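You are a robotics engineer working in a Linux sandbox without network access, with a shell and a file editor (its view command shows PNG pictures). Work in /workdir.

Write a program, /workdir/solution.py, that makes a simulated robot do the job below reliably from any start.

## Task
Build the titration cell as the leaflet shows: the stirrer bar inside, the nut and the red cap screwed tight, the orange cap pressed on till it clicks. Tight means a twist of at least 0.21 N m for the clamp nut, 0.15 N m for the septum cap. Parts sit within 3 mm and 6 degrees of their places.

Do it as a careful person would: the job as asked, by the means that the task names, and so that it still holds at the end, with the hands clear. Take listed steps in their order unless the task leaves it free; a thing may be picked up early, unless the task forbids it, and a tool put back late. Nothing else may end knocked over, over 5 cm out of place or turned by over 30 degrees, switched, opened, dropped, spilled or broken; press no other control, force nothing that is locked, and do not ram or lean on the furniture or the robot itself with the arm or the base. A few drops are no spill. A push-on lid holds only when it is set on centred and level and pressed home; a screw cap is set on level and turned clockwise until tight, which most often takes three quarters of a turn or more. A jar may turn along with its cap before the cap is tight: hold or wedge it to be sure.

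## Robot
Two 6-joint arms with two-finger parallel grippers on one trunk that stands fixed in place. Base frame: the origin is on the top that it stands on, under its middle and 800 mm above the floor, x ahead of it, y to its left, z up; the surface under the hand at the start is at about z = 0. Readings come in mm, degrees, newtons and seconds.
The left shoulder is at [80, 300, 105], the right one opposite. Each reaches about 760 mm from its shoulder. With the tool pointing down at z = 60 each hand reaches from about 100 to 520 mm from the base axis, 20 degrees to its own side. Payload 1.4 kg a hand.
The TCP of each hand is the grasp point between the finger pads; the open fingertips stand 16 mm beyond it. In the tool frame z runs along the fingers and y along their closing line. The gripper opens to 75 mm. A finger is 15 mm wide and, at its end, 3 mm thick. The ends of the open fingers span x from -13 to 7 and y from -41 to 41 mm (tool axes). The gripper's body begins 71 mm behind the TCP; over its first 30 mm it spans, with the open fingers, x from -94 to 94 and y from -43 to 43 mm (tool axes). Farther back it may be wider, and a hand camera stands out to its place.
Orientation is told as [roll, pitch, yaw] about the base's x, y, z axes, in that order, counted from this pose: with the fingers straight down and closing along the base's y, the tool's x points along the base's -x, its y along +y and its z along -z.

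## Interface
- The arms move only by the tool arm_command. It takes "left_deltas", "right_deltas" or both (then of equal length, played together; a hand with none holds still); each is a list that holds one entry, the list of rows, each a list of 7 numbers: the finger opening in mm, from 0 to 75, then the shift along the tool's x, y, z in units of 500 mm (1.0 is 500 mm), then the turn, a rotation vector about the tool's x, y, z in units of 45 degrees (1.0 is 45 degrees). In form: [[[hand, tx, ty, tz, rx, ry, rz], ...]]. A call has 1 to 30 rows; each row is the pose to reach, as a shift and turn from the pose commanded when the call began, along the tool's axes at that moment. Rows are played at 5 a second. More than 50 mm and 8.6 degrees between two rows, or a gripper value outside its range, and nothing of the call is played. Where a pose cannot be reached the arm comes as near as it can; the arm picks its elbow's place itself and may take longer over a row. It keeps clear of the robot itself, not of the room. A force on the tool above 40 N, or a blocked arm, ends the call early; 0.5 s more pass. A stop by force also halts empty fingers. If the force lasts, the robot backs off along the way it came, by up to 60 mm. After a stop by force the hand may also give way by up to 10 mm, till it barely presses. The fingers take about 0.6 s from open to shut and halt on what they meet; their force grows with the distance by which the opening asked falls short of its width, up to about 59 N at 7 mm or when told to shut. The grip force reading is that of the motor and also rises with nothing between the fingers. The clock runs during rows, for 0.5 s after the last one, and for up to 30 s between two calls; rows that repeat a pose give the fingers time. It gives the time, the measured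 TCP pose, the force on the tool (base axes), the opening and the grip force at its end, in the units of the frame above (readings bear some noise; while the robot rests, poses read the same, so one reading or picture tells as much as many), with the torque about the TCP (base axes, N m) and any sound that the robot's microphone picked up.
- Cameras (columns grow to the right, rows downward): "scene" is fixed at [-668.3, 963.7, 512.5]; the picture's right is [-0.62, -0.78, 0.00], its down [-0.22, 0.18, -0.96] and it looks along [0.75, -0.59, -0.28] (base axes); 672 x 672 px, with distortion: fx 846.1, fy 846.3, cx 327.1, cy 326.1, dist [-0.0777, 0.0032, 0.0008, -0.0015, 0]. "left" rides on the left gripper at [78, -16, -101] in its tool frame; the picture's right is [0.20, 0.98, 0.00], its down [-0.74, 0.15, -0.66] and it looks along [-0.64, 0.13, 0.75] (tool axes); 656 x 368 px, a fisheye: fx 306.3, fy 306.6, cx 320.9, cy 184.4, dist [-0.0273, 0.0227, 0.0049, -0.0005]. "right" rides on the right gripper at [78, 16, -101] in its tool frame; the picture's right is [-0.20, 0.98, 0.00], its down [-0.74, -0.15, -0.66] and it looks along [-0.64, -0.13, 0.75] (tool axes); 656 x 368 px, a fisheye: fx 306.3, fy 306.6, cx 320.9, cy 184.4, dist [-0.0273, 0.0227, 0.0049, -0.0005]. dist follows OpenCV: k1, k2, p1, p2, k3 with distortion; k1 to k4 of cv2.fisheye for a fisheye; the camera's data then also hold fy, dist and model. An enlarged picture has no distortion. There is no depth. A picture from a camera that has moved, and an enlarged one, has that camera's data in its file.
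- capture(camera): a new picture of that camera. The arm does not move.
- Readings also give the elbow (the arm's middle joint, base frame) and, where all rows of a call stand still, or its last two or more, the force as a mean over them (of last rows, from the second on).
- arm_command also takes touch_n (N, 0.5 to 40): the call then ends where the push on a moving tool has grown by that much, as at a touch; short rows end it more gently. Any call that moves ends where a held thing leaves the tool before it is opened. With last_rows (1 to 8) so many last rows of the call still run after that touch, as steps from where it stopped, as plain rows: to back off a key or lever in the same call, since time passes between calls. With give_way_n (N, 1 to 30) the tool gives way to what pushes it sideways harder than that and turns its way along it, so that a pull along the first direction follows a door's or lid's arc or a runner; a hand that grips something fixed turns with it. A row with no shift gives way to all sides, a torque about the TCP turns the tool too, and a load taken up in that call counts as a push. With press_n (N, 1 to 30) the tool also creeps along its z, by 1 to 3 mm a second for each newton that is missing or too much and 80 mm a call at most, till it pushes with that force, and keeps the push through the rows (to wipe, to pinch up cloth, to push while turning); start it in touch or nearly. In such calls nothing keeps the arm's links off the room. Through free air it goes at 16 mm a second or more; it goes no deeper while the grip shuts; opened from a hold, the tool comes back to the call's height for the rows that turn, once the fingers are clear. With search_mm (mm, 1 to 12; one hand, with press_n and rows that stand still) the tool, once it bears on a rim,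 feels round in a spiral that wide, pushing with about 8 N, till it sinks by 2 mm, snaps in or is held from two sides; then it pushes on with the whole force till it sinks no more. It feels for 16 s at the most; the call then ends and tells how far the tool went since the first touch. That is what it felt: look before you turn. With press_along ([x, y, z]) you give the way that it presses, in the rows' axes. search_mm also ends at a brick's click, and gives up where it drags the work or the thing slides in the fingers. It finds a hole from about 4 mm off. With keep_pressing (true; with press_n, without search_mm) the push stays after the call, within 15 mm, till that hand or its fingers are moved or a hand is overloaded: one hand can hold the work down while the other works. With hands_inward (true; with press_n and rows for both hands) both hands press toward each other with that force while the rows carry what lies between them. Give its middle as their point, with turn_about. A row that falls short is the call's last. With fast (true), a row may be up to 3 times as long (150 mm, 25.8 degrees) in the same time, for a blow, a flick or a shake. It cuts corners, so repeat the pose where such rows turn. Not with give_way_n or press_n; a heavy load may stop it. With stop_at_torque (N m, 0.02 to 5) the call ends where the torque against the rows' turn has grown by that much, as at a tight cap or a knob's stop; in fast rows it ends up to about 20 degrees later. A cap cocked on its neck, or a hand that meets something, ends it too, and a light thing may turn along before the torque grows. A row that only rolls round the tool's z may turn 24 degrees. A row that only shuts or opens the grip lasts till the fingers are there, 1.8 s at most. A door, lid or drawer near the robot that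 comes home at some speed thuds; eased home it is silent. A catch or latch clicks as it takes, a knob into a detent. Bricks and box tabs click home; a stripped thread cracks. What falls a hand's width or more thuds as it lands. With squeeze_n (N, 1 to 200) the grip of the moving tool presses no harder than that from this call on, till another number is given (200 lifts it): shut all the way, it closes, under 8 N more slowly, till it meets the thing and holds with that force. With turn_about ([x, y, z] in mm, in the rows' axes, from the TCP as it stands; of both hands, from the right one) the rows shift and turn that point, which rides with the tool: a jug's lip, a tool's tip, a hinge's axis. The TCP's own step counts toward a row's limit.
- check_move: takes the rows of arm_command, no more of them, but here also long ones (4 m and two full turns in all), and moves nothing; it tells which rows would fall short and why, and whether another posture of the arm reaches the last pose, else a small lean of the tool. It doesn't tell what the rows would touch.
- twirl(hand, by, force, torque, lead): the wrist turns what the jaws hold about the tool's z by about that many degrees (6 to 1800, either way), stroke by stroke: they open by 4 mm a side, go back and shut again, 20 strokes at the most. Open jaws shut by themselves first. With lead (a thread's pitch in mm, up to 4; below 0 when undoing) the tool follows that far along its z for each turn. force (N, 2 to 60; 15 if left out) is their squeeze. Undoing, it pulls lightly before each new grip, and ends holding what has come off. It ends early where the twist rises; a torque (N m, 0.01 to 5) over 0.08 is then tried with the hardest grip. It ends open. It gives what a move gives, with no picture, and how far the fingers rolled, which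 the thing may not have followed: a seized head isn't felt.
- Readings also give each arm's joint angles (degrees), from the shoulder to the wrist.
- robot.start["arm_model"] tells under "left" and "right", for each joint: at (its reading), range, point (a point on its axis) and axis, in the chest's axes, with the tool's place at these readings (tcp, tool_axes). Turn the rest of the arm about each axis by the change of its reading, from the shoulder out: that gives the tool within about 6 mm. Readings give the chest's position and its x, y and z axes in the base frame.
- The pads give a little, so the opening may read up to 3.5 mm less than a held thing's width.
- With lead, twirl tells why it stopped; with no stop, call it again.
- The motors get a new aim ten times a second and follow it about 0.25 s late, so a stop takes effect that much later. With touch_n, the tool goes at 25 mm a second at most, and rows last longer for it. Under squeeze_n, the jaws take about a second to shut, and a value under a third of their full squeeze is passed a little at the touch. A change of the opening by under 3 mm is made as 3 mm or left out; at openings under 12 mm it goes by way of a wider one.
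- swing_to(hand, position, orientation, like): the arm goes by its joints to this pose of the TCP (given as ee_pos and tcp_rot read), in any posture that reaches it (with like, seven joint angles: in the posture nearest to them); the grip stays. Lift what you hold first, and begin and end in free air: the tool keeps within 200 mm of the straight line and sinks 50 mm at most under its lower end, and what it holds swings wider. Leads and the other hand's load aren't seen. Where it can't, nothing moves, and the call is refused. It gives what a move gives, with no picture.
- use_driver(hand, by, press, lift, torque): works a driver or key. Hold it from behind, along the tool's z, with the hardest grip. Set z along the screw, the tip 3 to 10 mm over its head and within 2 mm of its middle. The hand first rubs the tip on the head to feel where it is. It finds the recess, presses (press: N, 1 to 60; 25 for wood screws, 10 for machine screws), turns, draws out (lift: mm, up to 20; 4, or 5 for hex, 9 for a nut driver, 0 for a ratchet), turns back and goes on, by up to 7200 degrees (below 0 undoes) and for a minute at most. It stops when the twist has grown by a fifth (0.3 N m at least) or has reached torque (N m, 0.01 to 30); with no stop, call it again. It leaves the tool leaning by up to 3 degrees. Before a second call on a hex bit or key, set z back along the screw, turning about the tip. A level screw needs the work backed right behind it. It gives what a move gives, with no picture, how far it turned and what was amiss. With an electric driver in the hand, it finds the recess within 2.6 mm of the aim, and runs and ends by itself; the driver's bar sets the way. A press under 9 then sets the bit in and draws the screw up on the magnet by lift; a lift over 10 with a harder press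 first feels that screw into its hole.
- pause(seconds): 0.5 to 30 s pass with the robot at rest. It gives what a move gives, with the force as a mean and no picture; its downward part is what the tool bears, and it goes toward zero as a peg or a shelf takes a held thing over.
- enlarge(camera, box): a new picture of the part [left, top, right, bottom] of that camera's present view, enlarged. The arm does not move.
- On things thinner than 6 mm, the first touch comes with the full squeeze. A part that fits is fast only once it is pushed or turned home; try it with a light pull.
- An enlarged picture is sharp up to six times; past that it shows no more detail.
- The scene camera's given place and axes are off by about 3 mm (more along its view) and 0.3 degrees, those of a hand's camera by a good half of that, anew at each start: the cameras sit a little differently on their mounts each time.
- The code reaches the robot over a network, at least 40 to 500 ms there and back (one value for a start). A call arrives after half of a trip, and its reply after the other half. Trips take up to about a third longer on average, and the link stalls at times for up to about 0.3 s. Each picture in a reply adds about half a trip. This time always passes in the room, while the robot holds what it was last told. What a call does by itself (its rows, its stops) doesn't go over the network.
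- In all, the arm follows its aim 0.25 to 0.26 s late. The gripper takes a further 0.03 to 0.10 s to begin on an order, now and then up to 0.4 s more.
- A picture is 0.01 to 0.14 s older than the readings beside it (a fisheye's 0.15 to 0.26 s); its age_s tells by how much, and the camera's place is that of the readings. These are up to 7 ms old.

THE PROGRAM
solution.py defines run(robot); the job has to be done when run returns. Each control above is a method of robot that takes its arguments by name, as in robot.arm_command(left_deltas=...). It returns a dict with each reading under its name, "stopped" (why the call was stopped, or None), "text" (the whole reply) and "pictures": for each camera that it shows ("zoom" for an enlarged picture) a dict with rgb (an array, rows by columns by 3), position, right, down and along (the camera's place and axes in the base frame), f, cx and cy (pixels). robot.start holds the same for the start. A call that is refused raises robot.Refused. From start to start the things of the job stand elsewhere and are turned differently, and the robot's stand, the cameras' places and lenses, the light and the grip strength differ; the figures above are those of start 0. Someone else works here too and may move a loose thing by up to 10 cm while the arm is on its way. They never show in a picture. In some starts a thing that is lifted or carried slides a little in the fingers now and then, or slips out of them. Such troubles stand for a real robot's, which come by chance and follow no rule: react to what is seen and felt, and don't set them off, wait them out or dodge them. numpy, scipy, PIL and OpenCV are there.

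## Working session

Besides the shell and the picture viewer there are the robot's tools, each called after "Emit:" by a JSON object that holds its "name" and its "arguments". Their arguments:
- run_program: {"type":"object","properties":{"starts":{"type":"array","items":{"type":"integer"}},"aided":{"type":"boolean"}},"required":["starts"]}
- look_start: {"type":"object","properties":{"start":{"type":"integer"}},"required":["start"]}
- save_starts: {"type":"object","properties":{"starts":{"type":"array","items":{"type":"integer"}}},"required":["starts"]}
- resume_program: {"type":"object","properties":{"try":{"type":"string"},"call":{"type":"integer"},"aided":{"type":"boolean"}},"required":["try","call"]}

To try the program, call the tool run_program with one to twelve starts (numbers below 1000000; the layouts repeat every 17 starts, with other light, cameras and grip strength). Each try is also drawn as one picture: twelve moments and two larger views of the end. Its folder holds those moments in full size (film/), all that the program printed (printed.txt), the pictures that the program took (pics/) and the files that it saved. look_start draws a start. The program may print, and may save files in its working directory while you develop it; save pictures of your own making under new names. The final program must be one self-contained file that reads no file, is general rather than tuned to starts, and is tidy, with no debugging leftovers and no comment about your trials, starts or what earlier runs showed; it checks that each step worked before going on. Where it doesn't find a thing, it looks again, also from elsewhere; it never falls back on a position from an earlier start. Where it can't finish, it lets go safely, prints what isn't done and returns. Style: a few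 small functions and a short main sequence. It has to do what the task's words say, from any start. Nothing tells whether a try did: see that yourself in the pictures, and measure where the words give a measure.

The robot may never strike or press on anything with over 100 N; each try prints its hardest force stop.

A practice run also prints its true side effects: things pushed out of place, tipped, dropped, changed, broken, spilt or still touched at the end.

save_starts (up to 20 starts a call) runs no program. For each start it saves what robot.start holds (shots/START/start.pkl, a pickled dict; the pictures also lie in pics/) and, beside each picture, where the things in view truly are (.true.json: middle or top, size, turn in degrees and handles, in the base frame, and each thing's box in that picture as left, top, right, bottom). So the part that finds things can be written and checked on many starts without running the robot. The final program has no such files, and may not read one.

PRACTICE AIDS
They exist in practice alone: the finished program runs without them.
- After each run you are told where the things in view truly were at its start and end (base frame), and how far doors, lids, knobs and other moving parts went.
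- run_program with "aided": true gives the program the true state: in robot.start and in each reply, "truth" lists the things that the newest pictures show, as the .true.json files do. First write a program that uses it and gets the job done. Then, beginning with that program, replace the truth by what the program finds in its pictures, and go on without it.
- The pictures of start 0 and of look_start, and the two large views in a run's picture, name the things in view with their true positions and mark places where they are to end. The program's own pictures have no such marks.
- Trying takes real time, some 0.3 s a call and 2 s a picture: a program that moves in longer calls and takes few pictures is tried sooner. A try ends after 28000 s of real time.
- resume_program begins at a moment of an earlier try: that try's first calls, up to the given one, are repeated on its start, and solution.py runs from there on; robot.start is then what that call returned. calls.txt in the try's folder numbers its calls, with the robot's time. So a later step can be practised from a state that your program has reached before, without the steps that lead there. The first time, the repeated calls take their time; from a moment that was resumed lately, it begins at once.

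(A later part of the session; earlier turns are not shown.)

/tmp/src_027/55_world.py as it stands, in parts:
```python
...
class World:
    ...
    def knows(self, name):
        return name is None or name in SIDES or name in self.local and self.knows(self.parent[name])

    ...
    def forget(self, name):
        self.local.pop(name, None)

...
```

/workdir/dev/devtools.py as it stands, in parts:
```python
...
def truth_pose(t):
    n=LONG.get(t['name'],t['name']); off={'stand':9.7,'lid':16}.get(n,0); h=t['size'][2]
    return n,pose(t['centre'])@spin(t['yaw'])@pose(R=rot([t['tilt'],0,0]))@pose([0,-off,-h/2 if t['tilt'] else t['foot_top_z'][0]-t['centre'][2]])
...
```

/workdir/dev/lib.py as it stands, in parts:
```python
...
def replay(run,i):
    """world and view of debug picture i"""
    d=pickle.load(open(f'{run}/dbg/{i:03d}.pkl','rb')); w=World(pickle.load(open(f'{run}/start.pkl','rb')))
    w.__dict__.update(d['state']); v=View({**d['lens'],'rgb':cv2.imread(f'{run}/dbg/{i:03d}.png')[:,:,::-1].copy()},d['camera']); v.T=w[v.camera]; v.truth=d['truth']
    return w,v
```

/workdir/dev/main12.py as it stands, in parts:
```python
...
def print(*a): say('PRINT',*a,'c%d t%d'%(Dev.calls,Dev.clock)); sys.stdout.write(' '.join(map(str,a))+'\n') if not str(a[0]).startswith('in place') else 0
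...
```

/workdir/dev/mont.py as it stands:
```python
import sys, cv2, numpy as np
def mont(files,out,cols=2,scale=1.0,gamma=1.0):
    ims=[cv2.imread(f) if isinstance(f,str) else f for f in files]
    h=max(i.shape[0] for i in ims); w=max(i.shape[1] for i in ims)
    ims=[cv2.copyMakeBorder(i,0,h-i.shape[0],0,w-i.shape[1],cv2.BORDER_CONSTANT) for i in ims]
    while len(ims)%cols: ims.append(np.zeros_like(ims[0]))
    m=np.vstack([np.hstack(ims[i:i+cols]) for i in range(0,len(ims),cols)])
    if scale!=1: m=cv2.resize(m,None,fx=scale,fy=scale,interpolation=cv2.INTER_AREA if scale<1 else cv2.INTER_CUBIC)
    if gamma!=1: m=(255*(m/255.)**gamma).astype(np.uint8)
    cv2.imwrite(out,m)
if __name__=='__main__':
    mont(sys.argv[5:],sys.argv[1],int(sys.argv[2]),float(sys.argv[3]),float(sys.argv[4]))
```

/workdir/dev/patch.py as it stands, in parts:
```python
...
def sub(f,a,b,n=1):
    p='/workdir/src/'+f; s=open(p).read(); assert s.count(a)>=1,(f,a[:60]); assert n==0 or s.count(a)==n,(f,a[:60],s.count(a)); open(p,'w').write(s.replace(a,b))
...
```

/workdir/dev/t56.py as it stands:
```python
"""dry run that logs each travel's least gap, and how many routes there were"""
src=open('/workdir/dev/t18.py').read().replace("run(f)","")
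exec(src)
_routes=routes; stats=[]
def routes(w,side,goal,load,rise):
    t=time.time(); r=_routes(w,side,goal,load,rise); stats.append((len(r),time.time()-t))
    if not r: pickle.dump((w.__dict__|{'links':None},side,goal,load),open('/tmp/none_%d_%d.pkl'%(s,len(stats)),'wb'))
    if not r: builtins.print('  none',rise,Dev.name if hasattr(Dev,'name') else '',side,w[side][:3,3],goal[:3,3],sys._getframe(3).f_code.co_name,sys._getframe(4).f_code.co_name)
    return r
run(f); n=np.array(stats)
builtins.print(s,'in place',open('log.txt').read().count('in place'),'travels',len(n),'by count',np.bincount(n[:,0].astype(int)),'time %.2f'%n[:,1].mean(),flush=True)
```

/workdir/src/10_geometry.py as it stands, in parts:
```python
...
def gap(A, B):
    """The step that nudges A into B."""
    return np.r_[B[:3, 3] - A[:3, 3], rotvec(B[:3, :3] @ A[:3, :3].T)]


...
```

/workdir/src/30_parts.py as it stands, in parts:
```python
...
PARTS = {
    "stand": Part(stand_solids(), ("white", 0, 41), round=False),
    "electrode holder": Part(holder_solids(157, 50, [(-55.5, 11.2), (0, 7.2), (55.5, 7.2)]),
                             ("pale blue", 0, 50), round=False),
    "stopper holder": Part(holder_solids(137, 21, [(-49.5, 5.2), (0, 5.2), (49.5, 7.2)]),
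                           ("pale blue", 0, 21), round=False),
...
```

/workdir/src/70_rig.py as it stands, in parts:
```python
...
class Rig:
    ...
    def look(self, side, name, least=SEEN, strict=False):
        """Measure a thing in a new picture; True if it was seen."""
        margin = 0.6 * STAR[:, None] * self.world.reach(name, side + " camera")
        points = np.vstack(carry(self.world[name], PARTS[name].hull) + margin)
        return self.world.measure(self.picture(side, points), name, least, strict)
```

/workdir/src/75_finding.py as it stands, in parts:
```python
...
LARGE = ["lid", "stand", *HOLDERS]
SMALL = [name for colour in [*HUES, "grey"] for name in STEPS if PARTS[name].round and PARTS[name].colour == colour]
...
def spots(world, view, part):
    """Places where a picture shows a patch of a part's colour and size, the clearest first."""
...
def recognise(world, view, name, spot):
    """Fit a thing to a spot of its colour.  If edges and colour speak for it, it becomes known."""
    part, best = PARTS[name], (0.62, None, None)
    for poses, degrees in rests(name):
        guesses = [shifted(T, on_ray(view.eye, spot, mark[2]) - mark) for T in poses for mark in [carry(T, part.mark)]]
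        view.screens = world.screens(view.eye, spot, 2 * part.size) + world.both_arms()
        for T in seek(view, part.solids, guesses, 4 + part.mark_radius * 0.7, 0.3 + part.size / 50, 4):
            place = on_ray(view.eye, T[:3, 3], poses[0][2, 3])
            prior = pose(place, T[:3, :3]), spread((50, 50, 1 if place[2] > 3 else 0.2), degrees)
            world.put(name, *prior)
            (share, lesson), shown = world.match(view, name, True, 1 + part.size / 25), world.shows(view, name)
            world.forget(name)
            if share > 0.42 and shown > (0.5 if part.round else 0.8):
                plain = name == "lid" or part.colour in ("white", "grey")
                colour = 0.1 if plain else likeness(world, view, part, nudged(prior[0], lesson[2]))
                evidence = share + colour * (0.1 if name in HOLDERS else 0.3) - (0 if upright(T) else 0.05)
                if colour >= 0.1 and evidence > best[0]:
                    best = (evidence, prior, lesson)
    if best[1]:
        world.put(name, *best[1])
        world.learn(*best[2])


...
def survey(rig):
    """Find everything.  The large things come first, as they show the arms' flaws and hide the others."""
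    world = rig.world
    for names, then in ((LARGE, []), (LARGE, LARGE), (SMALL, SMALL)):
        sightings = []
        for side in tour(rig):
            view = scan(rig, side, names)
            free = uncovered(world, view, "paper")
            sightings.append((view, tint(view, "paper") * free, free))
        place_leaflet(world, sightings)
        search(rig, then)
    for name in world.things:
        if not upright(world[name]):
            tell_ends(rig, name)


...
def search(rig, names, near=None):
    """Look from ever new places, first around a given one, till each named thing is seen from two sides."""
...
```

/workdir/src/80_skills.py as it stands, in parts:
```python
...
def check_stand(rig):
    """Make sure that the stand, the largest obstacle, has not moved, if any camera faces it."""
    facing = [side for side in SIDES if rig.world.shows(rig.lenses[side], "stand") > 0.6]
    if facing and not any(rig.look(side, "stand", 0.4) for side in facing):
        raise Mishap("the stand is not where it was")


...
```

```bash
cd /workdir; cat src/40_vision.py src/55_world.py; cat dev/t58.py; cat dev/all56.sh; cat dev/final.sh
```

```text
# ---------------------------------------------------------------- pictures and edge fitting

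class View:
    """One picture with its camera, and the bodies that may stand in the way."""

    def __init__(self, picture, camera=None):
        axes = np.c_[picture["right"], picture["down"], picture["along"]]
        self.T = pose(picture["position"], Rotation.from_matrix(axes).as_matrix())
        self.lens, self.rgb, self.camera, self.screens = picture, picture["rgb"], camera, []
        self.size = np.array(self.rgb.shape[1::-1])
        self.smooth = cv2.GaussianBlur(self.rgb.astype(np.float32), (0, 0), 0.9)
        sample = self.smooth[::3, ::3]
        self.cast = np.median((sample + 4) / (sample.mean(2, keepdims=True) + 4), axis=(0, 1))
        self.grain = max(2.5, 2.5 * np.percentile(norm(self.smooth[::3, 2::3] - self.smooth[::3, :-2:3], axis=2), 40))

    @property
    def eye(self):
        return self.T[:3, 3]

    def project(self, points):
        p = (np.asarray(points) - self.eye) @ self.T[:3, :3]
        xy, k = p[..., :2] / np.maximum(p[..., 2:], 1e-3), self.lens.get("dist")
        if self.lens.get("model") == "fisheye":
            t = np.arctan2(norm(p[..., :2], axis=-1, keepdims=True), p[..., 2:])
            xy = unit(p[..., :2]) * t * np.polyval([*k[3::-1], 1], np.minimum(t, 1.5) ** 2)
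        elif k is not None:
            x, y, r2 = xy[..., 0], xy[..., 1], np.minimum((xy ** 2).sum(-1), 2.5)
            scale = 1 + k[0] * r2 + k[1] * r2 ** 2 + k[4] * r2 ** 3
            xy = np.stack([x * scale + 2 * k[2] * x * y + k[3] * (r2 + 2 * x * x),
                           y * scale + 2 * k[3] * x * y + k[2] * (r2 + 2 * y * y)], -1)
        f = self.lens["f"]
        return xy * [f, self.lens.get("fy", f)] + [self.lens["cx"] - 0.5, self.lens["cy"] - 0.5]

    def slopes(self, points):
        """Pixels per mm for shifts of the points along x, y and z, as (n, 3, 2)."""
        return (self.project(points[:, None] + 0.1 * np.eye(3)) - self.project(points)[:, None]) * 10

    def scale(self, point):
        """Pixels per mm across the line of sight at a point."""
        return np.sqrt(np.linalg.svd(self.slopes(np.array([point]))[0])[1].prod()) + 1e-6

    def inside(self, uv, margin=3):
        return ((uv > margin) & (uv < self.size - margin)).all(-1)

    def shown(self, points):
        """The share of some points that lie in the picture with nothing in front of them."""
        return np.mean(self.inside(self.project(points)) & ~hidden(self.eye, points, self.screens))

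    def outline(self, solids, T, step):
        """The edges of a body that show in this picture: points, pixels, normals in the picture."""
        eye = carry(inv(T), self.eye)
        points, along, out = (np.vstack(x) for x in zip(*(e for s in solids for e in s.edges(eye, step))))
        probes, points = carry(T, points + 0.2 * out), carry(T, points)
        uv = self.project(points)
        keep = self.inside(uv)
        keep[keep] = ~hidden(self.eye, probes[keep], [(solids, T)] + self.screens)
        tangent = unit(self.project(points[keep] + 0.1 * along[keep] @ T[:3, :3].T) - uv[keep])
        return points[keep], uv[keep], tangent[:, ::-1] * [1, -1]

    def crossings(self, uv, normals, reach):
        """Where edges of the picture cross each normal, and how clear they are (0 to 1)."""
        s = np.arange(-reach - 2, reach + 3)
        sideways = normals[:, ::-1] * [1, -1]
        line = uv[:, None] + normals[:, None] * s[:, None]
        profile = sum(cv2.remap(self.smooth, (line + sideways[:, None] * k).astype(np.float32), None,
                                cv2.INTER_LINEAR, borderMode=cv2.BORDER_REPLICATE)
                      for k in (-3, -1.5, 0, 1.5, 3)) / 5
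        g = norm(profile[:, 2:] - profile[:, :-2], axis=2)
        before, here, after = g[:, :-2], g[:, 1:-1], g[:, 2:]
        peak = (here > before) & (here >= after)
        offsets = s[2:-2] + np.where(peak, 0.5 * (after - before) / (2 * here - before - after + 1e-9), 0)
        grain = self.grain * np.sqrt((profile[:, 2:-2].mean(2) + 30) / 110)
        return offsets, peak * here ** 3 / (here ** 3 + grain ** 3)


def edge_equations(view, solids, T, blur):
    """Normal equations for the nudge that lays a body's edges on the picture's, and which edges are found."""
    scale = view.scale(T[:3, 3])
    points, uv, normals = view.outline(solids, T, max(1.0, 4 / scale))
    if len(points) < 6:
        return np.zeros((6, 6)), np.zeros(6), normals, np.zeros(len(points))
    sigma = max(blur * scale, 0.9)
    offsets, clear = view.crossings(uv, normals, int(3 * sigma) + 1)
    pull = clear * np.exp(-0.5 * (offsets / sigma) ** 2)
    total = pull.sum(1)
    miss, weight = (pull * offsets).sum(1) / (total + 1e-9), total / (total + 0.25)
    along = np.einsum("nij,nj->ni", view.slopes(points), normals)
    J = np.c_[along, np.radians(np.cross(points - T[:3, 3], along))]
    weight = weight / (2 * sigma) ** 2
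    return J.T @ (J * weight[:, None]), J.T @ (weight * miss), normals, pull.max(1)


def fit(view, solids, T, expected, doubt, coarse, strict):
    """Refine a pose against a prior.  Returns it, its information and the share of edges found:
    of all edges or, if strict, of those that run in the direction in which the fewest are found."""
    prior = inv(doubt)
    for blur in np.geomspace(coarse, 0.15, 14):
        H, b, normals, found = edge_equations(view, solids, T, blur)
        T = nudged(T, np.linalg.solve(H + prior, b + prior @ gap(T, expected)))
    shares = np.linalg.eigvals(np.linalg.solve(normals.T @ normals + 3 * np.eye(2), normals.T * found @ normals))
    return T, H, shares.real.min() if strict else found.sum() / (len(found) + 10)


def edge_maps(view, shrink, bins=8):
    """How clearly an edge of each direction passes near each pixel of the shrunken picture."""
    small = cv2.resize(np.sqrt(view.smooth + 8) * 16, None, fx=shrink, fy=shrink, interpolation=cv2.INTER_AREA)
    gx, gy = cv2.Sobel(small, -1, 1, 0, scale=0.25), cv2.Sobel(small, -1, 0, 1, scale=0.25)
    xx, xy, yy = (gx * gx).sum(2), (gx * gy).sum(2), (gy * gy).sum(2)
    power, direction = np.hypot(xx - yy, 2 * xy), np.arctan2(2 * xy, xx - yy)
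    clear = power / (power + (2.5 * np.sqrt(np.median(power)) + 6) ** 2)
    maps = [clear * np.exp(4 * (np.cos(direction - 2 * np.pi * k / bins) - 1)) for k in range(bins)]
    maps = [cv2.GaussianBlur(m.astype(np.float32), (0, 0), 0.9) for m in maps]
    return [m - 0.6 * cv2.blur(m, (11, 11)) for m in maps]


def seek(view, solids, guesses, reach, cell, count=3):
    """Slide each guess across the line of sight by up to `reach`; the poses that match best."""
    scale = view.scale(guesses[0][:3, 3])
    shrink = min(1.0, 1 / (cell * scale))
    n = int(reach * scale * shrink) + 1
    maps = [np.pad(m, n) for m in edge_maps(view, shrink)]
    found = []
    for T in guesses:
        points, uv, normals = view.outline(solids, T, 2 / (scale * shrink))
        if len(points) < 10:
            continue
        bins = np.round(np.arctan2(normals[:, 1], normals[:, 0]) * len(maps) / np.pi).astype(int) % len(maps)
        cells = np.unique(np.c_[((uv + 0.5) * shrink).astype(int), bins], axis=0)
        score = sum(maps[k][v:v + 2 * n + 1, u:u + 2 * n + 1] for u, v, k in cells
                    if v + 2 * n < maps[0].shape[0] and u + 2 * n < maps[0].shape[1]) / (len(cells) + 10)
        for v, u in np.argwhere(score == cv2.dilate(score, np.ones((5, 5)))):
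            found.append((score[v, u], T, points.mean(0), np.array([u - n, v - n]) / shrink))
    found.sort(key=lambda f: -f[0])
    return [shifted(T, np.linalg.pinv(view.slopes(centre[None])[0].T) @ pixels)
            for _, T, centre, pixels in found[:count]]



# ---------------------------------------------------------------- what is where

FLAWS = np.r_[1.5, 2, 2, 3, 2, 2, [0.7] * 4, 2, 2, 3]  # joint offsets, sag, shift of the base
DRIFT = np.r_[[1.0] * 3, [0.3] * 3]                    # what else changes from posture to posture
SEEN, FOUND, CLEAR = 0.35, 0.42, 0.55                  # shares of a thing's edges that fit a picture


def spread(mm, degrees):
    return np.diag(np.square(np.r_[np.broadcast_to(mm, 3), np.broadcast_to(degrees, 3)]))


class World:
    """A Kalman filter over the arms' flaws, the cameras' mounts and the poses of the things.

    Each thing and camera is kept relative to its parent: the bench (None), a hand or a thing.
    """

    def __init__(self, start):
        self.links = {side: Linkage(start, side) for side in SIDES}
        self.flaws = {side: np.zeros(len(FLAWS) + 6) for side in SIDES}
        self.read = {side: tool_pose(start, side) for side in SIDES}
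        self.opening = {side: start[side + "_opening"] for side in SIDES}
        self.parent, self.local, self.slot, size = {}, {}, {}, 0
        self.snags = {side: [] for side in SIDES}  # tool poses at which something went wrong
        for name in [*SIDES, *(side + " camera" for side in SIDES), *PARTS]:
            self.slot[name] = slice(size, size + (len(FLAWS) + 6 if name in SIDES else 6))
            size = self.slot[name].stop
        self.P = np.zeros((size, size))
        for side, sign in SIDES.items():
            self.P[self.slot[side], self.slot[side]] = np.diag(np.r_[FLAWS, DRIFT] ** 2)
            mount = inv(self.read[side]) @ View(start["pictures"][side]).T
            self.put(side + " camera", pose((77.7, -16.1 * sign, -101), mount[:3, :3]), spread(1, 0.25), side)

    @property
    def things(self):
        return [name for name in PARTS if self.knows(name)]

    def knows(self, name):
        return name is None or name in SIDES or name in self.local and self.knows(self.parent[name])

    def put(self, name, local, doubt, parent=None):
        slot = self.slot[name]
        self.parent[name], self.local[name] = parent, local
        self.P[slot], self.P[:, slot] = 0, 0
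        self.P[slot, slot] = doubt

    def forget(self, name):
        self.local.pop(name, None)

    def loosen(self, name, doubt):
        self.P[self.slot[name], self.slot[name]] += doubt

    def true_tool(self, side, read):
        """Where a hand truly is at a reading, and how that depends on the arm's flaws."""
        link, flaws = self.links[side], self.flaws[side]
        q = link.solve(read)[0][0]
        plain, points, axes = link.forward(q)
        load = np.cross(UP, carry(plain, [-30, 0, -100]) - points)
        bend = np.c_[np.eye(6), np.diag((load * axes).sum(1) / 300)[:, 1:5]]
        T, points, axes = link.forward(q + bend @ flaws[:10])
        T = nudged(shifted(T @ inv(plain) @ read, flaws[10:13]), flaws[13:])
        joints = np.c_[np.radians(np.cross(axes, T[:3, 3] - points)), axes].T
        return T, np.c_[joints @ bend, np.eye(6)[:, :3], np.eye(6)]

    def reading_for(self, side, T):
        read = T
        for _ in range(4):
            read = read @ inv(self.true_tool(side, read)[0]) @ T
        return read

    def locate(self, name):
        """A pose, and how errors of the state nudge it."""
        J = np.zeros((6, len(self.P)))
        if name is None:
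            return np.eye(4), J
        if name in SIDES:
            T, J[:, self.slot[name]] = self.true_tool(name, self.read[name])
            return T, J
        base, J = self.locate(self.parent[name])
        T = base @ self.local[name]
        J = lever(T[:3, 3] - base[:3, 3]) @ J
        J[:, self.slot[name]] += np.kron(np.eye(2), base[:3, :3])
        return T, J

    def __getitem__(self, name):
        return self.locate(name)[0]

    def against(self, name, other):
        """A pose, and how errors of the state nudge it as seen from another."""
        (T, J), (base, K) = self.locate(name), self.locate(other)
        return T, J - lever(T[:3, 3] - base[:3, 3]) @ K

    def hand_over(self, name, parent):
        """From now on the thing moves with another parent."""
        (T, J), base, F = self.against(name, parent), self[parent], np.eye(len(self.P))
        F[self.slot[name]] = np.kron(np.eye(2), base[:3, :3].T) @ J
        self.parent[name], self.local[name], self.P = parent, inv(base) @ T, F @ self.P @ F.T

    def moved(self, side, read, opening):
        step = gap(self.read[side], read)
        kept = np.exp(-norm(step[:3]) / 300 - norm(step[3:]) / 60)
        drift = slice(self.slot[side].stop - 6, self.slot[side].stop)
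        self.flaws[side][-6:] *= kept
        self.P[drift] *= kept
        self.P[:, drift] *= kept
        self.P[drift, drift] += np.diag(DRIFT ** 2) * (1 - kept ** 2)
        self.read[side], self.opening[side] = read, opening

    def learn(self, J, doubt, step, H):
        """Take in a fit that moved a pose by `step`, from a prior `doubt`, with information H."""
        gain = self.P @ J.T
        change = gain @ np.linalg.solve(doubt, step)
        self.P = self.P - gain @ np.linalg.solve(np.eye(6) + H @ doubt, H) @ gain.T
        self.P = (self.P + self.P.T) / 2
        for side in SIDES:
            self.flaws[side] += change[self.slot[side]]
        for name in self.local:
            self.local[name] = nudged(self.local[name], change[self.slot[name]])

    def constrain(self, name, rows, misses, tolerances):
        """Take in that a thing's own pose has to change by `misses` along the given rows."""
        J, rows = np.eye(len(self.P))[self.slot[name]], rows / np.array(tolerances)[:, None]
        doubt, H = J @ self.P @ J.T, rows.T @ rows
        self.learn(J, doubt, np.linalg.solve(inv(doubt) + H, rows.T @ np.divide(misses, tolerances)), H)

    def arm_bodies(self, side, T):
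        fingers = [(FINGERS[sign], T @ pose([0, sign * self.opening[side] / 2, 0])) for sign in FINGERS]
        return [(PALMS[side][:2], T)] + fingers + self.links[side].bodies(T)

    def both_arms(self):
        return [body for side in SIDES for body in self.arm_bodies(side, self[side])]

    def screens(self, eye, target, radius, without=None):
        """The bodies near the line from the eye to a ball around a target."""
        found, ray = [], target - eye
        for name in self.things:
            T = self[name]
            middle = carry(T, PARTS[name].middle)
            share = np.clip((middle - eye) @ ray / (ray @ ray), 0, 1)
            if name != without and norm(eye + share * ray - middle) < PARTS[name].size + share * radius + 5:
                found.append((PARTS[name].solids, T))
        return found

    def reach(self, name, camera):
        """How far across a camera's line of sight a thing may be from where it is expected."""
        T, J = self.against(name, camera)
        middle = carry(T, PARTS[name].middle)
        ray = unit(middle - self[camera][:3, 3])
        across = (np.eye(3) - np.outer(ray, ray)) @ lever(middle - T[:3, 3])[:3] @ J
        return min(3 * np.sqrt(np.linalg.eigvalsh(across @ self.P @ across.T)[-1]), 80)

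    def shows(self, view, name):
        """Set a view up for a thing; returns the share of it that should be in plain sight."""
        part, T = PARTS[name], self[name]
        view.T = self[view.camera]
        view.screens = self.screens(view.eye, carry(T, part.middle), part.size, name) + self.both_arms()
        return view.shown(carry(T, part.cloud[::len(part.cloud) // 100]))

    def match(self, view, name, strict=False, blur=None):
        """Fit a thing to a picture.  Returns how well it fits (0 to 1), and what `learn` takes."""
        self.shows(view, name)
        part, (T, J) = PARTS[name], self.against(name, view.camera)
        middle = carry(T, part.middle)
        ray, doubt, reach = middle - view.eye, J @ self.P @ J.T, self.reach(name, view.camera)
        bias = spread(0.1 + part.size / 600, 0.1 + 6 / part.size)
        bias[:3, :3] += np.outer(ray, ray) * (0.005 + 0.15 / part.size) ** 2
        doubt = doubt + lever(T[:3, 3] - middle) @ bias @ lever(T[:3, 3] - middle).T
        cell = 0.3 + min(part.size / 40, reach / 8)
        starts = [T] if blur or reach < 2.5 else [T] + seek(view, part.solids, [T], reach + 2, cell)
        best = (0, None)
        for start in starts:
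            fitted, H, share = fit(view, part.solids, start, T, doubt, blur or max(1.3, 1.5 * cell), strict)
            step = gap(T, fitted)
            share /= 1 + (step @ np.linalg.solve(doubt, step) / 50) ** 2
            if share > best[0]:
                best = (share, (J, doubt, step, H))
        return best

    def measure(self, view, name, least=SEEN, strict=False):
        """Learn from a picture of a thing, if it shows.  Where it fits badly, the filter may be too sure."""
        (share, lesson), sure = self.match(view, name, strict), self.P.copy()
        if share < CLEAR and (self.parent[name] in SIDES or self.shows(view, name) > 0.6):
            self.unsettle(name)
            second = self.match(view, name, strict)
            if second[0] > max(share + 0.08, FOUND):
                share, lesson = second
            else:
                self.P = sure
        if share > least:
            self.learn(*lesson)
        return share > least

    def unsettle(self, name):
        """Allow for both hands, and a thing that is not seated, being some millimetres off."""
        if self.parent[name] not in PARTS:
            self.loosen(name, spread(3, 2.5) if self.parent[name] or PARTS[name].round else spread(1.5, 0.7))
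        for side in SIDES:
            drift = slice(self.slot[side].stop - 6, self.slot[side].stop)
            self.P[drift, drift] += np.diag(2 * DRIFT) ** 2
exec(open('/workdir/dev/lib.py').read())
run='runs/030_start309'; tiles=[]
for i in range(208,256):
    w,v=replay(run,i); t=v.truth.get('stand')
    if not t or v.lens.get('model')!='fisheye': continue
    T=truth_pose(t)[1]; w.forget('stand'); sp=spots(w,v,PARTS['stand'])[:5]
    near=[k for k,s in enumerate(sp) if norm(s[:2]-T[:2,3])<70]
    w.put('stand',T,spread(4,2)); sh=w.shows(v,'stand'); m=w.match(v,'stand',True)[0]
    v.screens=w.both_arms(); bare=v.shown(carry(T,PARTS['stand'].cloud[::50])); w.forget('stand')
    for k in near[:1]: recognise(w,v,'stand',sp[k])
    print(i,'dist %.0f'%norm(v.eye-T[:3,3]),'spot',near,len(sp),'shown %.2f bare %.2f share %.2f'%(sh,bare,m),w.knows('stand'),flush=True)
#!/bin/bash
cd /workdir; export OMP_NUM_THREADS=1 OPENBLAS_NUM_THREADS=1
printf '%s\n' "$@" | xargs -P2 -I{} sh -c "python3 dev/t56.py /workdir/dev/main12.py {} 2>&1 | grep -v -E 'Warning|_mean|ret =|tight:|clicked:' > /tmp/a56_{}.txt"
for s in "$@"; do cut -c1-150 /tmp/a56_$s.txt | tail -n 7; done
#!/bin/bash
# builds the deliverable: the sources alone, two blank lines between the sections
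cd /workdir; python3 - <<'PY'
import glob,ast
s='\n\n\n'.join(open(f).read().strip('\n') for f in sorted(glob.glob('src/*.py')))+'\n'
ast.parse(s); open('solution.py','w').write(s)
PY
```

```bash
cd /workdir; cat src/10_geometry.py src/30_parts.py src/50_kinematics.py; cat dev/patch.py
```

```text
"""Builds the titration cell of the leaflet with two arms and their hand cameras.

Every part is a solid of known shape.  Its pose is measured by fitting the edges of that shape
to camera pictures, and the arms are steered by what the cameras see.  Units: mm, degrees, N.
"""
import itertools

import cv2
import numpy as np
from scipy.spatial import ConvexHull, cKDTree
from scipy.spatial.transform import Rotation

# ---------------------------------------------------------------- poses (4 x 4 matrices)

UP = np.array([0.0, 0.0, 1.0])
STAR = np.vstack([np.eye(3), -np.eye(3)])
FINGERS_DOWN = np.diag([-1.0, 1.0, -1.0])
inv, norm = np.linalg.inv, np.linalg.norm


def unit(v):
    return np.asarray(v, float) / (norm(v, axis=-1, keepdims=True) + 1e-12)


def rot(vector):
    """The rotation matrix of a rotation vector in degrees."""
    return cv2.Rodrigues(np.radians(np.array(vector, float)))[0]


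def rotvec(R):
    return np.degrees(Rotation.from_matrix(R[:3, :3]).as_rotvec())


def pose(place=(0, 0, 0), R=np.eye(3)):
    T = np.eye(4)
    T[:3, :3], T[:3, 3] = R, place
    return T


def spin(degrees):
    return pose(R=rot([0, 0, degrees]))


def carry(T, points):
    """The points as placed by one pose, or by each pose of a stack."""
    if T.ndim > 2:
        return points @ T[:, :3, :3].swapaxes(1, 2) + T[:, None, :3, 3]
    return np.asarray(points, float) @ T[:3, :3].T + T[:3, 3]


def shifted(T, by):
    return pose(by) @ T


def nudged(T, step):
    """T shifted by step[:3] and turned about its own origin by step[3:], in outer axes."""
    return pose(T[:3, 3] + step[:3], rot(step[3:]) @ T[:3, :3])


def gap(A, B):
    """The step that nudges A into B."""
    return np.r_[B[:3, 3] - A[:3, 3], rotvec(B[:3, :3] @ A[:3, :3].T)]


def lever(offset):
    """Turns a step about one point into the same step about a point that much farther on."""
    M = np.eye(6)
    M[:3, 3:] = np.radians(np.cross(offset, np.eye(3)))
    return M


def swing(a, b):
    """The smallest rotation vector that turns direction a into direction b."""
    axis = np.cross(a, b)
    return unit(axis) * np.degrees(np.arctan2(norm(axis), np.dot(a, b)))


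def angle(a, b):
    return np.degrees(np.arctan2(norm(np.cross(a, b)), np.dot(a, b)))


def wrap(degrees):
    return (degrees + 180) % 360 - 180


def circle(n):
    a = np.arange(n) * 2 * np.pi / n
    return np.c_[np.cos(a), np.sin(a), np.zeros(n)]



# ---------------------------------------------------------------- the parts and the hands

class Part:
    """A thing on the bench.  Its origin is under its foot, with z along its axis.

    mark: the colour by which it is spotted, and between which heights its last solid has it.
    grip: its width where it is held, and the point of that axis to which the fingertips reach down.
    seat: the part that takes it, its place there, and how far it slides in.
    push: the most force that it may need to go in.
    rest: how high it rests in its seat before it is screwed down or clicked on.
    twist: the torque (N m) at which it is tight.
    foot: how high it stands in its holder.
    """

    def __init__(self, solids, mark, grip=None, seat=None, push=0, rest=0, twist=0, foot=0, round=True):
        self.solids, self.round, self.foot = solids, round, foot
        self.push, self.rest, self.twist = push, rest, twist
        self.width, self.tips = grip or (None, None)
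        self.host, self.seat, self.travel = seat or (None, None, None)
        coarse = skin(solids, 8)
        self.size, self.middle = norm(np.ptp(coarse, axis=0)) / 2, (coarse.min(0) + coarse.max(0)) / 2
        step = 2 if self.size < 200 else 8
        self.cloud, self.hull, paint = skin(solids, step), corners(coarse), skin(solids[-1:], step)
        self.colour, low, high = mark
        self.paint = corners(paint[(paint[:, 2] >= low) & (paint[:, 2] <= high)])
        self.mark = (self.paint.min(0) + self.paint.max(0)) / 2
        self.mark_radius = np.sqrt(np.sort(np.ptp(self.paint, axis=0))[1:].prod()) / 2


def port(at, top, outer, bore):
    """A socket on the lid: a tube with a broken outer edge and a funnel into its bore."""
    return Lathe([(outer, 20.4), (outer, top - 0.5), (outer - 0.5, top), (bore + 1.2, top),
                  (bore, top - 1.2), (bore, top - 12)], at, smooth=[5])


def rim(radius, height, at):
    return Lathe([(radius, height + 0.1), (radius, height)], at, smooth=[1])


def lid_solids():
    ear = circle(32) * 15 + [0, 66, 0]
    plate = [circle(64) * 48.7 + UP * 6.3, circle(64) * 49 + UP * 20.4, ear + UP * 6.3, ear + UP * 20.4]
    return [Block(np.vstack(plate)), Lathe([(0, 0), (49, 0), (49, 15)], smooth=[2]), rim(4.35, 20.4, (0, 66)),
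            port((0, 0), 38.4, 15, 10.3), port((0, -31), 46.4, 8, 4.1),
            port((22, 20), 32.4, 9.4, 6.2), port((-22, 20), 32.4, 9.4, 6.2)]


def stand_solids():
    return [Lathe([(42.25, 65), (42.25, 112), (38.75, 112)], clear=True, smooth=[0]),
            Lathe([(8, 41), (8, 112), (4, 112), (4, 133), (3, 134), (0, 134)], (0, 66)),
            Lathe([(46, 41), (46, 49), (0, 49)]), box((-70, -68.3, 0), (70, 87.7, 41), 4.3)]


def holder_solids(length, height, holes):
    corner = (length / 2, 19), (length / 2 - 3, 22)
    block = [(a * x, b * y, z) for x, y in corner for a in (-1, 1) for b in (-1, 1) for z in (0, height)]
    return [rim(radius, height, (x, 0)) for x, radius in holes] + [Block(block)]


def leaflet_solids():
    sheet = [(x, y + d, z) for x in (-210, 210) for y, z in ((-96, 0), (90, 265)) for d in (0, 2)]
    return [box((-210, -90, 0), (210, 96, 1)), Block(sheet)]


def turned(*profile):
    return Lathe([(0, profile[0][1]), *profile, (0, profile[-1][1])])


PARTS = {
    "stand": Part(stand_solids(), ("white", 0, 41), round=False),
    "electrode holder": Part(holder_solids(157, 50, [(-55.5, 11.2), (0, 7.2), (55.5, 7.2)]),
                             ("pale blue", 0, 50), round=False),
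    "stopper holder": Part(holder_solids(137, 21, [(-49.5, 5.2), (0, 5.2), (49.5, 7.2)]),
                           ("pale blue", 0, 21), round=False),
    "leaflet": Part(leaflet_solids(), ("paper", 0, 265), round=False),
    "stirrer bar": Part([turned((2, 0), (4, 2), (4, 28), (2, 30))], ("grey", 10, 30),
                        grip=(8, (0, 0, 17)), seat=("stand", (0, 0, 64), 48)),
    "lid": Part(lid_solids(), ("blue", 20, 33),
                grip=(16, (0, -31, 29)), seat=("stand", (0, 0, 105.7), 22), push=10, round=False),
    "clamp nut": Part([turned((4.9, 0), (9, 0), (9, 5.2), (14, 5.2), (14, 16.6), (13.6, 17), (4.45, 17))],
                      ("brass", 5, 17),
                      grip=(28, (0, 0, 5)), seat=("lid", (0, 66, 20.4), 8), push=5, rest=7.4, twist=0.21),
    "septum": Part([turned((3.2, 0), (4, 0.7), (4, 6.1), (7.5, 6.1), (7.5, 15.2), (6.7, 16))], ("grey", 6, 16),
                   grip=(15, (0, 0, 8)), seat=("lid", (0, -31, 40.3), 6), push=20),
    "red cap": Part([turned((8.3, 1.1), (9.6, 0), (12.45, 0), (12.5, 16.5), (12.5, 17.5), (12.45, 20.5), (12, 21),
                            (3.45, 21))], ("red", 0, 21),
                    grip=(25, (0, 0, 7)), seat=("lid", (0, -31, 39.3), 17), push=5, rest=4.1, twist=0.15),
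    "yellow stopper": Part([turned((5.2, 0), (6, 0.8), (6, 14.1), (9, 14.1), (9, 30.5), (7.5, 32))], ("yellow", 14, 32),
                           grip=(18, (0, 0, 20)), seat=("lid", (22, 20, 18.4), 14), push=20),
    "blue electrode": Part([turned((6, 0), (6, 76.5)),
                            turned((8.5, 76.5), (8.5, 107), (6.5, 109), (4.5, 109), (4.5, 118))], ("blue", 76, 109),
                           grip=(17, (0, 0, 92)), seat=("lid", (-22, 20, -44.1), 76.5), push=20, foot=6),
    "green electrode": Part([turned((9.1, 0), (10.1, 1.2), (10.1, 72)),
                             turned((13, 72), (12.9, 97.9), (7.7, 98), (6.1, 96.7))], ("green", 72, 98),
                            grip=(26, (0, 0, 86)), seat=("lid", (0, 0, -33.6), 72), push=20),
    "drying tube": Part([turned((5.1, 0), (5.9, 0.8), (5.9, 13)), Lathe([(9.5, 13), (9.55, 63)], clear=True),
                         turned((7.65, 15.7), (7.65, 50.4))], ("tan", 15, 51),
                        grip=(19, (0, 0, 42)), seat=("green electrode", (0, 0, 85), 13), push=15, foot=37),
    "orange cap": Part([turned((9.6, 1.1), (10.9, 0), (12, 0), (12.5, 0.45), (12.5, 9.45), (12.5, 14), (10.5, 16))],
                       ("orange", 0, 16),
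                       grip=(25, (0, 0, 4)), seat=("drying tube", (0, 0, 55), 8), push=35, rest=2),
}
STEPS = [name for name in PARTS if PARTS[name].host]
BAR, CAP = "stirrer bar", "orange cap"


def finger(sign):
    def hull(*sections):
        return Block([(x, sign * y, z) for z, back, thick in sections for x in (back, 7) for y in (0, thick)])
    return [hull((15.5, -4, 3), (-13, -35, 7), (-28, -55, 13)), hull((-28, -55, 13), (-40, -90, 18), (-70, -95, 25))]


SIDES = {"left": 1, "right": -1}
FINGERS = {sign: finger(sign) for sign in (-1, 1)}
PALMS = {side: [box((-94, -43, -80), (7, 43, -55)), Lathe([(30, -170), (30, -80)], (-44, 0)),
                box((76, -18 * sign - 12, -124), (100, -18 * sign + 12, -103)),
                box((-14, -18 * sign - 5, -120), (76, -18 * sign + 5, -110))] for side, sign in SIDES.items()}
PAD, PAD_END = np.array([-1.0, 0, 8]), np.array([1.0, 0, 12])
MOUNTS = [([Lathe([(48, 0), (48, 45), (28, 45), (28, 120)])], pose()),
          ([Lathe([(20, 0), (20, 600)])], pose(UP * 100, rot([0, -19, 0])))] + [
    ([Lathe([(48, 0), (53, 60), (53, 152), (0, 152)]), box((-38, -102, -1), (38, 102, 2))], pose((60, 300 * sign, 0)))
    for sign in SIDES.values()]
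FIXTURES = np.vstack([carry(T, skin(solids, 6)) for solids, T in MOUNTS])

# ---------------------------------------------------------------- arm kinematics

STIFFNESS = np.array([80, 80, 80, 10, 10, 10])  # N m per radian


def tool_pose(reply, side):
    R = Rotation.from_euler("xyz", reply[side + "_tcp_rot"], degrees=True).as_matrix()
    return pose(reply[side + "_ee_pos"], R @ FINGERS_DOWN)


def leaning(place, bearing, lean):
    """A tool pose with a level closing line whose fingers point down and by `lean` to `bearing`."""
    return pose(place, rot([0, 0, bearing]) @ rot([0, -lean, 0]) @ FINGERS_DOWN)


class Linkage:
    """One arm: a turret, three parallel pitch joints, a side swing and a roll."""

    def __init__(self, start, side):
        model, used = start["arm_model"][side], [0, 1, 3, 4, 5, 6]
        self.at, self.range = np.array(model["at"])[used], np.array(model["range"])[used]
        self.points = np.array(model["point"])[used] + start["chest position"]
        self.axes = unit(np.array(model["axis"])[used])
        tool = Rotation.from_matrix(np.transpose(model["tool_axes"])).as_matrix()
        self.tool = pose(np.add(model["tcp"], start["chest position"]), tool)
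        self.wrist = self.points[5] + self.axes[5] * ((self.points[4] - self.points[5]) @ self.axes[5])
        self.crank = carry(inv(self.tool), self.wrist)
        self.base, self.shoulder = self.points[0], self.points[1]
        self.lengths = norm(np.diff(np.vstack([self.points[1:4], self.wrist]), axis=0), axis=1)
        self.signs = np.sign([self.axes[0][2], 1, 1, 1, self.axes[4] @ unit(self.wrist - self.base),
                              -self.axes[5] @ tool[:, 2]])
        (q,), (bends,) = self._angles(self.tool[None])
        self.zero = self.at - self.signs * q
        self.tubes = [turned((34, -10), (34, length + 10)) for length in norm(np.diff(bends, axis=0), axis=1)]

    def _angles(self, T):
        x, z = T[:, :3, 0], T[:, :3, 2]
        wrist = T[:, :3, :3] @ self.crank + T[:, :3, 3]
        out = unit((wrist - self.base) * [1, 1, 0])
        side = np.cross(UP, out)
        down = unit(z - side * (z * side).sum(1, keepdims=True))
        knuckle = wrist - down * self.lengths[2]
        shoulder = self.base * [1, 1, 0] + UP * self.shoulder[2] + out * norm((self.shoulder - self.base)[:2])
        ahead, high = ((knuckle - shoulder) * out).sum(1), (knuckle - shoulder)[:, 2]
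        span, (a, b) = np.hypot(ahead, high), self.lengths[:2]
        upper = np.arctan2(ahead, high) - np.arccos(np.clip((a * a + span ** 2 - b * b) / (2 * a * span), -1, 1))
        bend = np.arccos(np.clip((span ** 2 - a * a - b * b) / (2 * a * b), -1, 1))
        pitch = np.pi - np.arctan2((down * out).sum(1), -down[:, 2])
        back = np.cross(side, down)
        roll = np.arctan2((np.cross(back, x) * -z).sum(1), (back * x).sum(1))
        q = np.c_[np.arctan2(out[:, 1], out[:, 0]), upper, bend, pitch - upper - bend,
                  np.arcsin((z * side).sum(1)), roll]
        elbow = shoulder + a * (out * np.sin(upper)[:, None] + UP * np.cos(upper)[:, None])
        crest = elbow + 60 * np.cross(unit(knuckle - elbow), side)
        return np.degrees(q), np.stack([shoulder, elbow, crest, knuckle, wrist, wrist - 45 * back], 1)

    def solve(self, T, offsets=0):
        """For a stack of tool poses: joint angles, the least room to a joint's end, the arm's bends."""
        q, bends = self._angles(np.reshape(T, (-1, 4, 4)))
        room = q[:, 2] - 22
        q = self.zero + self.signs * q - offsets
        return q, np.minimum(room, np.minimum(q - self.range[:, 0], self.range[:, 1] - q).min(1)), bends

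    def forward(self, q):
        """The tool pose at these joint angles, with a point on each joint's axis and that axis."""
        T, points, axes = np.eye(4), [], []
        for point, axis, turn in zip(self.points, self.axes, q - self.at):
            points.append(carry(T, point))
            axes.append(T[:3, :3] @ axis)
            T = T @ pose(point, rot(axis * turn)) @ pose(-point)
        return T @ self.tool, np.array(points), np.array(axes)

    def bodies(self, T):
        """The arm's links, as (solids, pose), with the tool at a pose."""
        bends = self.solve(T)[2][0]
        return [([tube], pose(a, rot(swing(UP, b - a)))) for tube, a, b in zip(self.tubes, bends, bends[1:])]

    def raised(self, turret, roll):
        """The joint angles that hold the hand high and near, turned outward and rolled as given."""
        sign = np.sign(self.base[1])
        return self.zero + self.signs * [sign * turret, -20, 82, 89, 0, sign * roll]

    def give(self, T, point):
        """The joint angles at a pose, and how far the soft joints give per newton of push down at a point."""
        q = self.solve(T)[0][0]
        _, points, axes = self.forward(q)
        return q, np.degrees(np.cross(axes, (point - points) / 1000) @ -UP / STIFFNESS)

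    def most_push(self, T, point):
        """How hard a hand at a pose can push down before a joint's command is at its end."""
        q, give = self.give(T, point)
        return (np.where(give > 0, self.range[:, 1] - 1 - q, q - self.range[:, 0] - 1) / (abs(give) + 1e-6)).min()

    def straining(self, T, point, force):
        """The pose to command so that a hand, held up at pose T, pushes straight down at a point."""
        q, give = self.give(T, point)
        return self.forward(q + give * force)[0] @ inv(self.forward(q)[0]) @ T
import re
def sub(f,a,b,n=1):
    p='/workdir/src/'+f; s=open(p).read(); assert s.count(a)>=1,(f,a[:60]); assert n==0 or s.count(a)==n,(f,a[:60],s.count(a)); open(p,'w').write(s.replace(a,b))
def fn(f,name,new,indent=''):
    """replace a whole def"""
    p='/workdir/src/'+f; s=open(p).read(); m=re.search(r'^%sdef %s\(.*?(?=^\n+(%s)?\S|\Z)'%(indent,name,indent),s,re.S|re.M); assert m,name
    rest=s[m.end():]
    open(p,'w').write(s[:m.start()]+(new.strip('\n')+'\n'+rest if new else rest.lstrip('\n')))
```

```bash
cd /workdir; python3 - <<'PY'
exec(open('/workdir/dev/patch.py').read())
sub('75_finding.py','''    for names, then in ((LARGE, []), (LARGE, LARGE), (SMALL, SMALL)):
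''','''    for names, checks in ((LARGE, []), (LARGE, [LARGE]), (SMALL, [LARGE, SMALL])):
''')
sub('75_finding.py','''        search(rig, then)
''','''        for group in checks:
            search(rig, group)
''')
sub('80_skills.py','rig.look(side, "stand", 0.4)','rig.look(side, "stand", 0.47)')
sub('75_finding.py','''    part, best = PARTS[name], (0.62, None, None)
''','''    part, best = PARTS[name], (0.62, None, None)
    in_view = 0.5 if part.round else 0.4 if name in world.parent.values() else 0.8  # what it carries hides it
''')
sub('75_finding.py','shown > (0.5 if part.round else 0.8)','shown > in_view')
PY
time python3 dev/t58.py
```

```text
208 dist 603 spot [] 0 shown 0.00 bare 0.00 share 0.00 False
209 dist 508 spot [] 2 shown 0.00 bare 0.00 share 0.00 False
210 dist 510 spot [] 1 shown 0.00 bare 0.00 share 0.00 False
211 dist 718 spot [] 2 shown 0.07 bare 0.06 share 0.14 False
212 dist 827 spot [] 1 shown 0.00 bare 0.00 share 0.00 False
213 dist 338 spot [0] 3 shown 0.01 bare 0.56 share 0.65 False
214 dist 447 spot [1] 2 shown 0.58 bare 0.88 share 0.80 True
215 dist 507 spot [] 2 shown 0.10 bare 0.11 share 0.66 False
216 dist 345 spot [1] 3 shown 0.08 bare 0.56 share 0.58 False
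217 dist 403 spot [1] 3 shown 0.42 bare 1.00 share 0.70 True
218 dist 310 spot [] 4 shown 0.09 bare 0.50 share 0.76 False
219 dist 231 spot [] 3 shown 0.00 bare 0.29 share 0.00 False
220 dist 276 spot [3] 5 shown 0.61 bare 0.91 share 0.80 True
221 dist 580 spot [] 2 shown 0.87 bare 0.99 share 0.74 False
222 dist 509 spot [] 3 shown 0.83 bare 1.00 share 0.76 False
223 dist 980 spot [] 2 shown 0.00 bare 0.00 share 0.00 False
224 dist 768 spot [] 2 shown 0.00 bare 0.00 share 0.00 False
225 dist 280 spot [] 1 shown 0.00 bare 0.00 share 0.00 False
226 dist 710 spot [] 3 shown 0.48 bare 0.50 share 0.65 False
227 dist 473 spot [] 0 shown 0.00 bare 0.00 share 0.00 False
228 dist 320 spot [] 5 shown 0.56 bare 0.89 share 0.60 False
229 dist 766 spot [] 3 shown 0.00 bare 0.00 share 0.00 False
230 dist 648 spot [] 1 shown 0.00 bare 0.00 share 0.00 False
231 dist 347 spot [] 2 shown 0.00 bare 0.00 share 0.00 False
232 dist 429 spot [] 2 shown 0.00 bare 0.00 share 0.17 False
233 dist 910 spot [] 1 shown 0.00 bare 0.00 share 0.00 False
234 dist 305 spot [] 5 shown 0.50 bare 0.56 share 0.81 False
235 dist 765 spot [] 3 shown 0.28 bare 0.25 share 0.57 False
236 dist 478 spot [] 2 shown 0.42 bare 0.51 share 0.56 False
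237 dist 615 spot [] 2 shown 0.00 bare 0.00 share 0.00 False
238 dist 475 spot [] 2 shown 0.00 bare 0.00 share 0.00 False
239 dist 618 spot [] 2 shown 0.85 bare 1.00 share 0.68 False
240 dist 897 spot [] 4 shown 0.70 bare 0.82 share 0.66 False
241 dist 488 spot [] 2 shown 0.00 bare 0.00 share 0.00 False
242 dist 307 spot [1] 5 shown 0.21 bare 0.61 share 0.61 False
243 dist 701 spot [] 2 shown 0.87 bare 1.00 share 0.66 False
244 dist 463 spot [] 2 shown 0.51 bare 0.57 share 0.54 False
245 dist 695 spot [] 2 shown 0.00 bare 0.00 share 0.00 False
246 dist 552 spot [] 2 shown 0.00 bare 0.00 share 0.00 False
247 dist 824 spot [] 3 shown 0.00 bare 0.00 share 0.00 False
250 dist 604 spot [] 0 shown 0.00 bare 0.00 share 0.00 False
251 dist 507 spot [] 2 shown 0.00 bare 0.00 share 0.00 False
252 dist 511 spot [] 1 shown 0.00 bare 0.00 share 0.00 False
253 dist 717 spot [] 2 shown 0.07 bare 0.06 share 0.14 False
254 dist 828 spot [] 2 shown 0.00 bare 0.00 share 0.00 False
255 dist 337 spot [0] 4 shown 0.02 bare 0.56 share 0.53 False
real	0m22.206s
user	0m20.243s
sys	0m0.225s
```

```bash
cd /workdir
cat > dev/t59.py <<'E'
exec(open('/workdir/dev/lib.py').read())
run='runs/030_start309'
for i in (214,217,220):
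    w,v=replay(run,i); t=v.truth.get('stand')
    T=truth_pose(t)[1]; w.forget('stand'); sp=spots(w,v,PARTS['stand'])[:5]
    for k,s in enumerate(sp):
        if not w.knows('stand'): recognise(w,v,'stand',s)
    print(i,np.round(gap(w['stand'],T),1))
E
python3 dev/t59.py; awk 'length>120{print FILENAME": "FNR}' src/*.py; timeout 560 dev/all56.sh 7 8 9 10
```

```text
214 [-4.3 -2.8  0.   0.  -0.  -2.5]
217 [-3.5 -3.4  0.  -0.  -0.  -1.6]
220 [-3.7 -2.6  0.   0.  -0.  -2. ]
7 in place 10 travels 44 by count [ 0  0  0  1 43] time 1.07
8 in place 10 travels 44 by count [ 0  0  0  3 41] time 1.16
9 in place 10 travels 44 by count [ 0  0  0  2 42] time 1.38
10 in place 10 travels 45 by count [ 0  0  1  3 41] time 1.23
```

```bash
cd /workdir; timeout 570 dev/all56.sh 12 13 14 15 16
```

```text
12 in place 10 travels 45 by count [ 0  0  1  3 41] time 0.76
13 in place 10 travels 44 by count [ 0  0  1  2 41] time 1.13
14 in place 10 travels 47 by count [ 0  1  1  1 44] time 1.03
  none 0 green electrode right [ 434.09 -115.    142.37] [ 218.   -201.51  258.47] bring g
  none 0 orange cap right [82.15 90.06 59.8 ] [ 217.61 -201.94  251.9 ] bring g
15 in place 10 travels 46 by count [ 2  6  4  4 30] time 1.39
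16 in place 10 travels 44 by count [ 0  0  2  3 39] time 0.73
```

```bash
cd /workdir; head -30 dev/t37.py; timeout 500 python3 dev/t37.py 2>&1 | tail -n 12 | cut -c1-200
```

```text
"""smoke test of the survey and recovery code on the stand-in"""
exec(open('/workdir/dev/fake.py').read())
os.makedirs('/tmp/dryS',exist_ok=True); os.chdir('/tmp/dryS'); f=Fake(1); tw=true_world(1); rig=Rig(instrument(f)); POSTS=POSTS[:1]
for s in SIDES: rig.park(s)
for n in tw.things:
    if n not in ('septum',): rig.world.put(n,tw[n],spread(1,1))
cnt=[0]; _m=World.measure
def meas(s,*a): _m(s,*a); cnt[0]+=1; return cnt[0]!=30
World.measure=meas; _sc=scan
def scan(rig,side,names):
    v=_sc(rig,side,names)
    if cnt[0]>25:
        for n in missing(rig.world,names): rig.world.put(n,tw[n],spread(1,1))
    return v
survey(rig); print(rig.world.things,Dev.calls); take_stock(rig,'stirrer bar'); print(Dev.calls)
['stand', 'electrode holder', 'stopper holder', 'leaflet', 'stirrer bar', 'lid', 'clamp nut', 'septum', 'red cap', 'yellow stopper', 'blue electrode', 'green electrode', 'drying tube', 'orange cap'] 2
232
```

```bash
cd /workdir; dev/final.sh; cp solution.py dev/final_v2.py; python3 -m pyflakes solution.py 2>&1 | head; wc -l solution.py; grep -n -i -E "LOG|debug|open\(|truth|start [0-9]" solution.py | head
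```

```text
python3.13: No module named pyflakes
1922 solution.py
1054:    score *= np.exp(-((rays[:, 2] + 0.65) / 0.5) ** 2 - abs(np.log(ranges)) - 0.5 * abs(sights[:, 1]))
1240:        strength = (abs(np.log((value + 0.05) / (around + 0.05))) - 0.04) / 0.7
```

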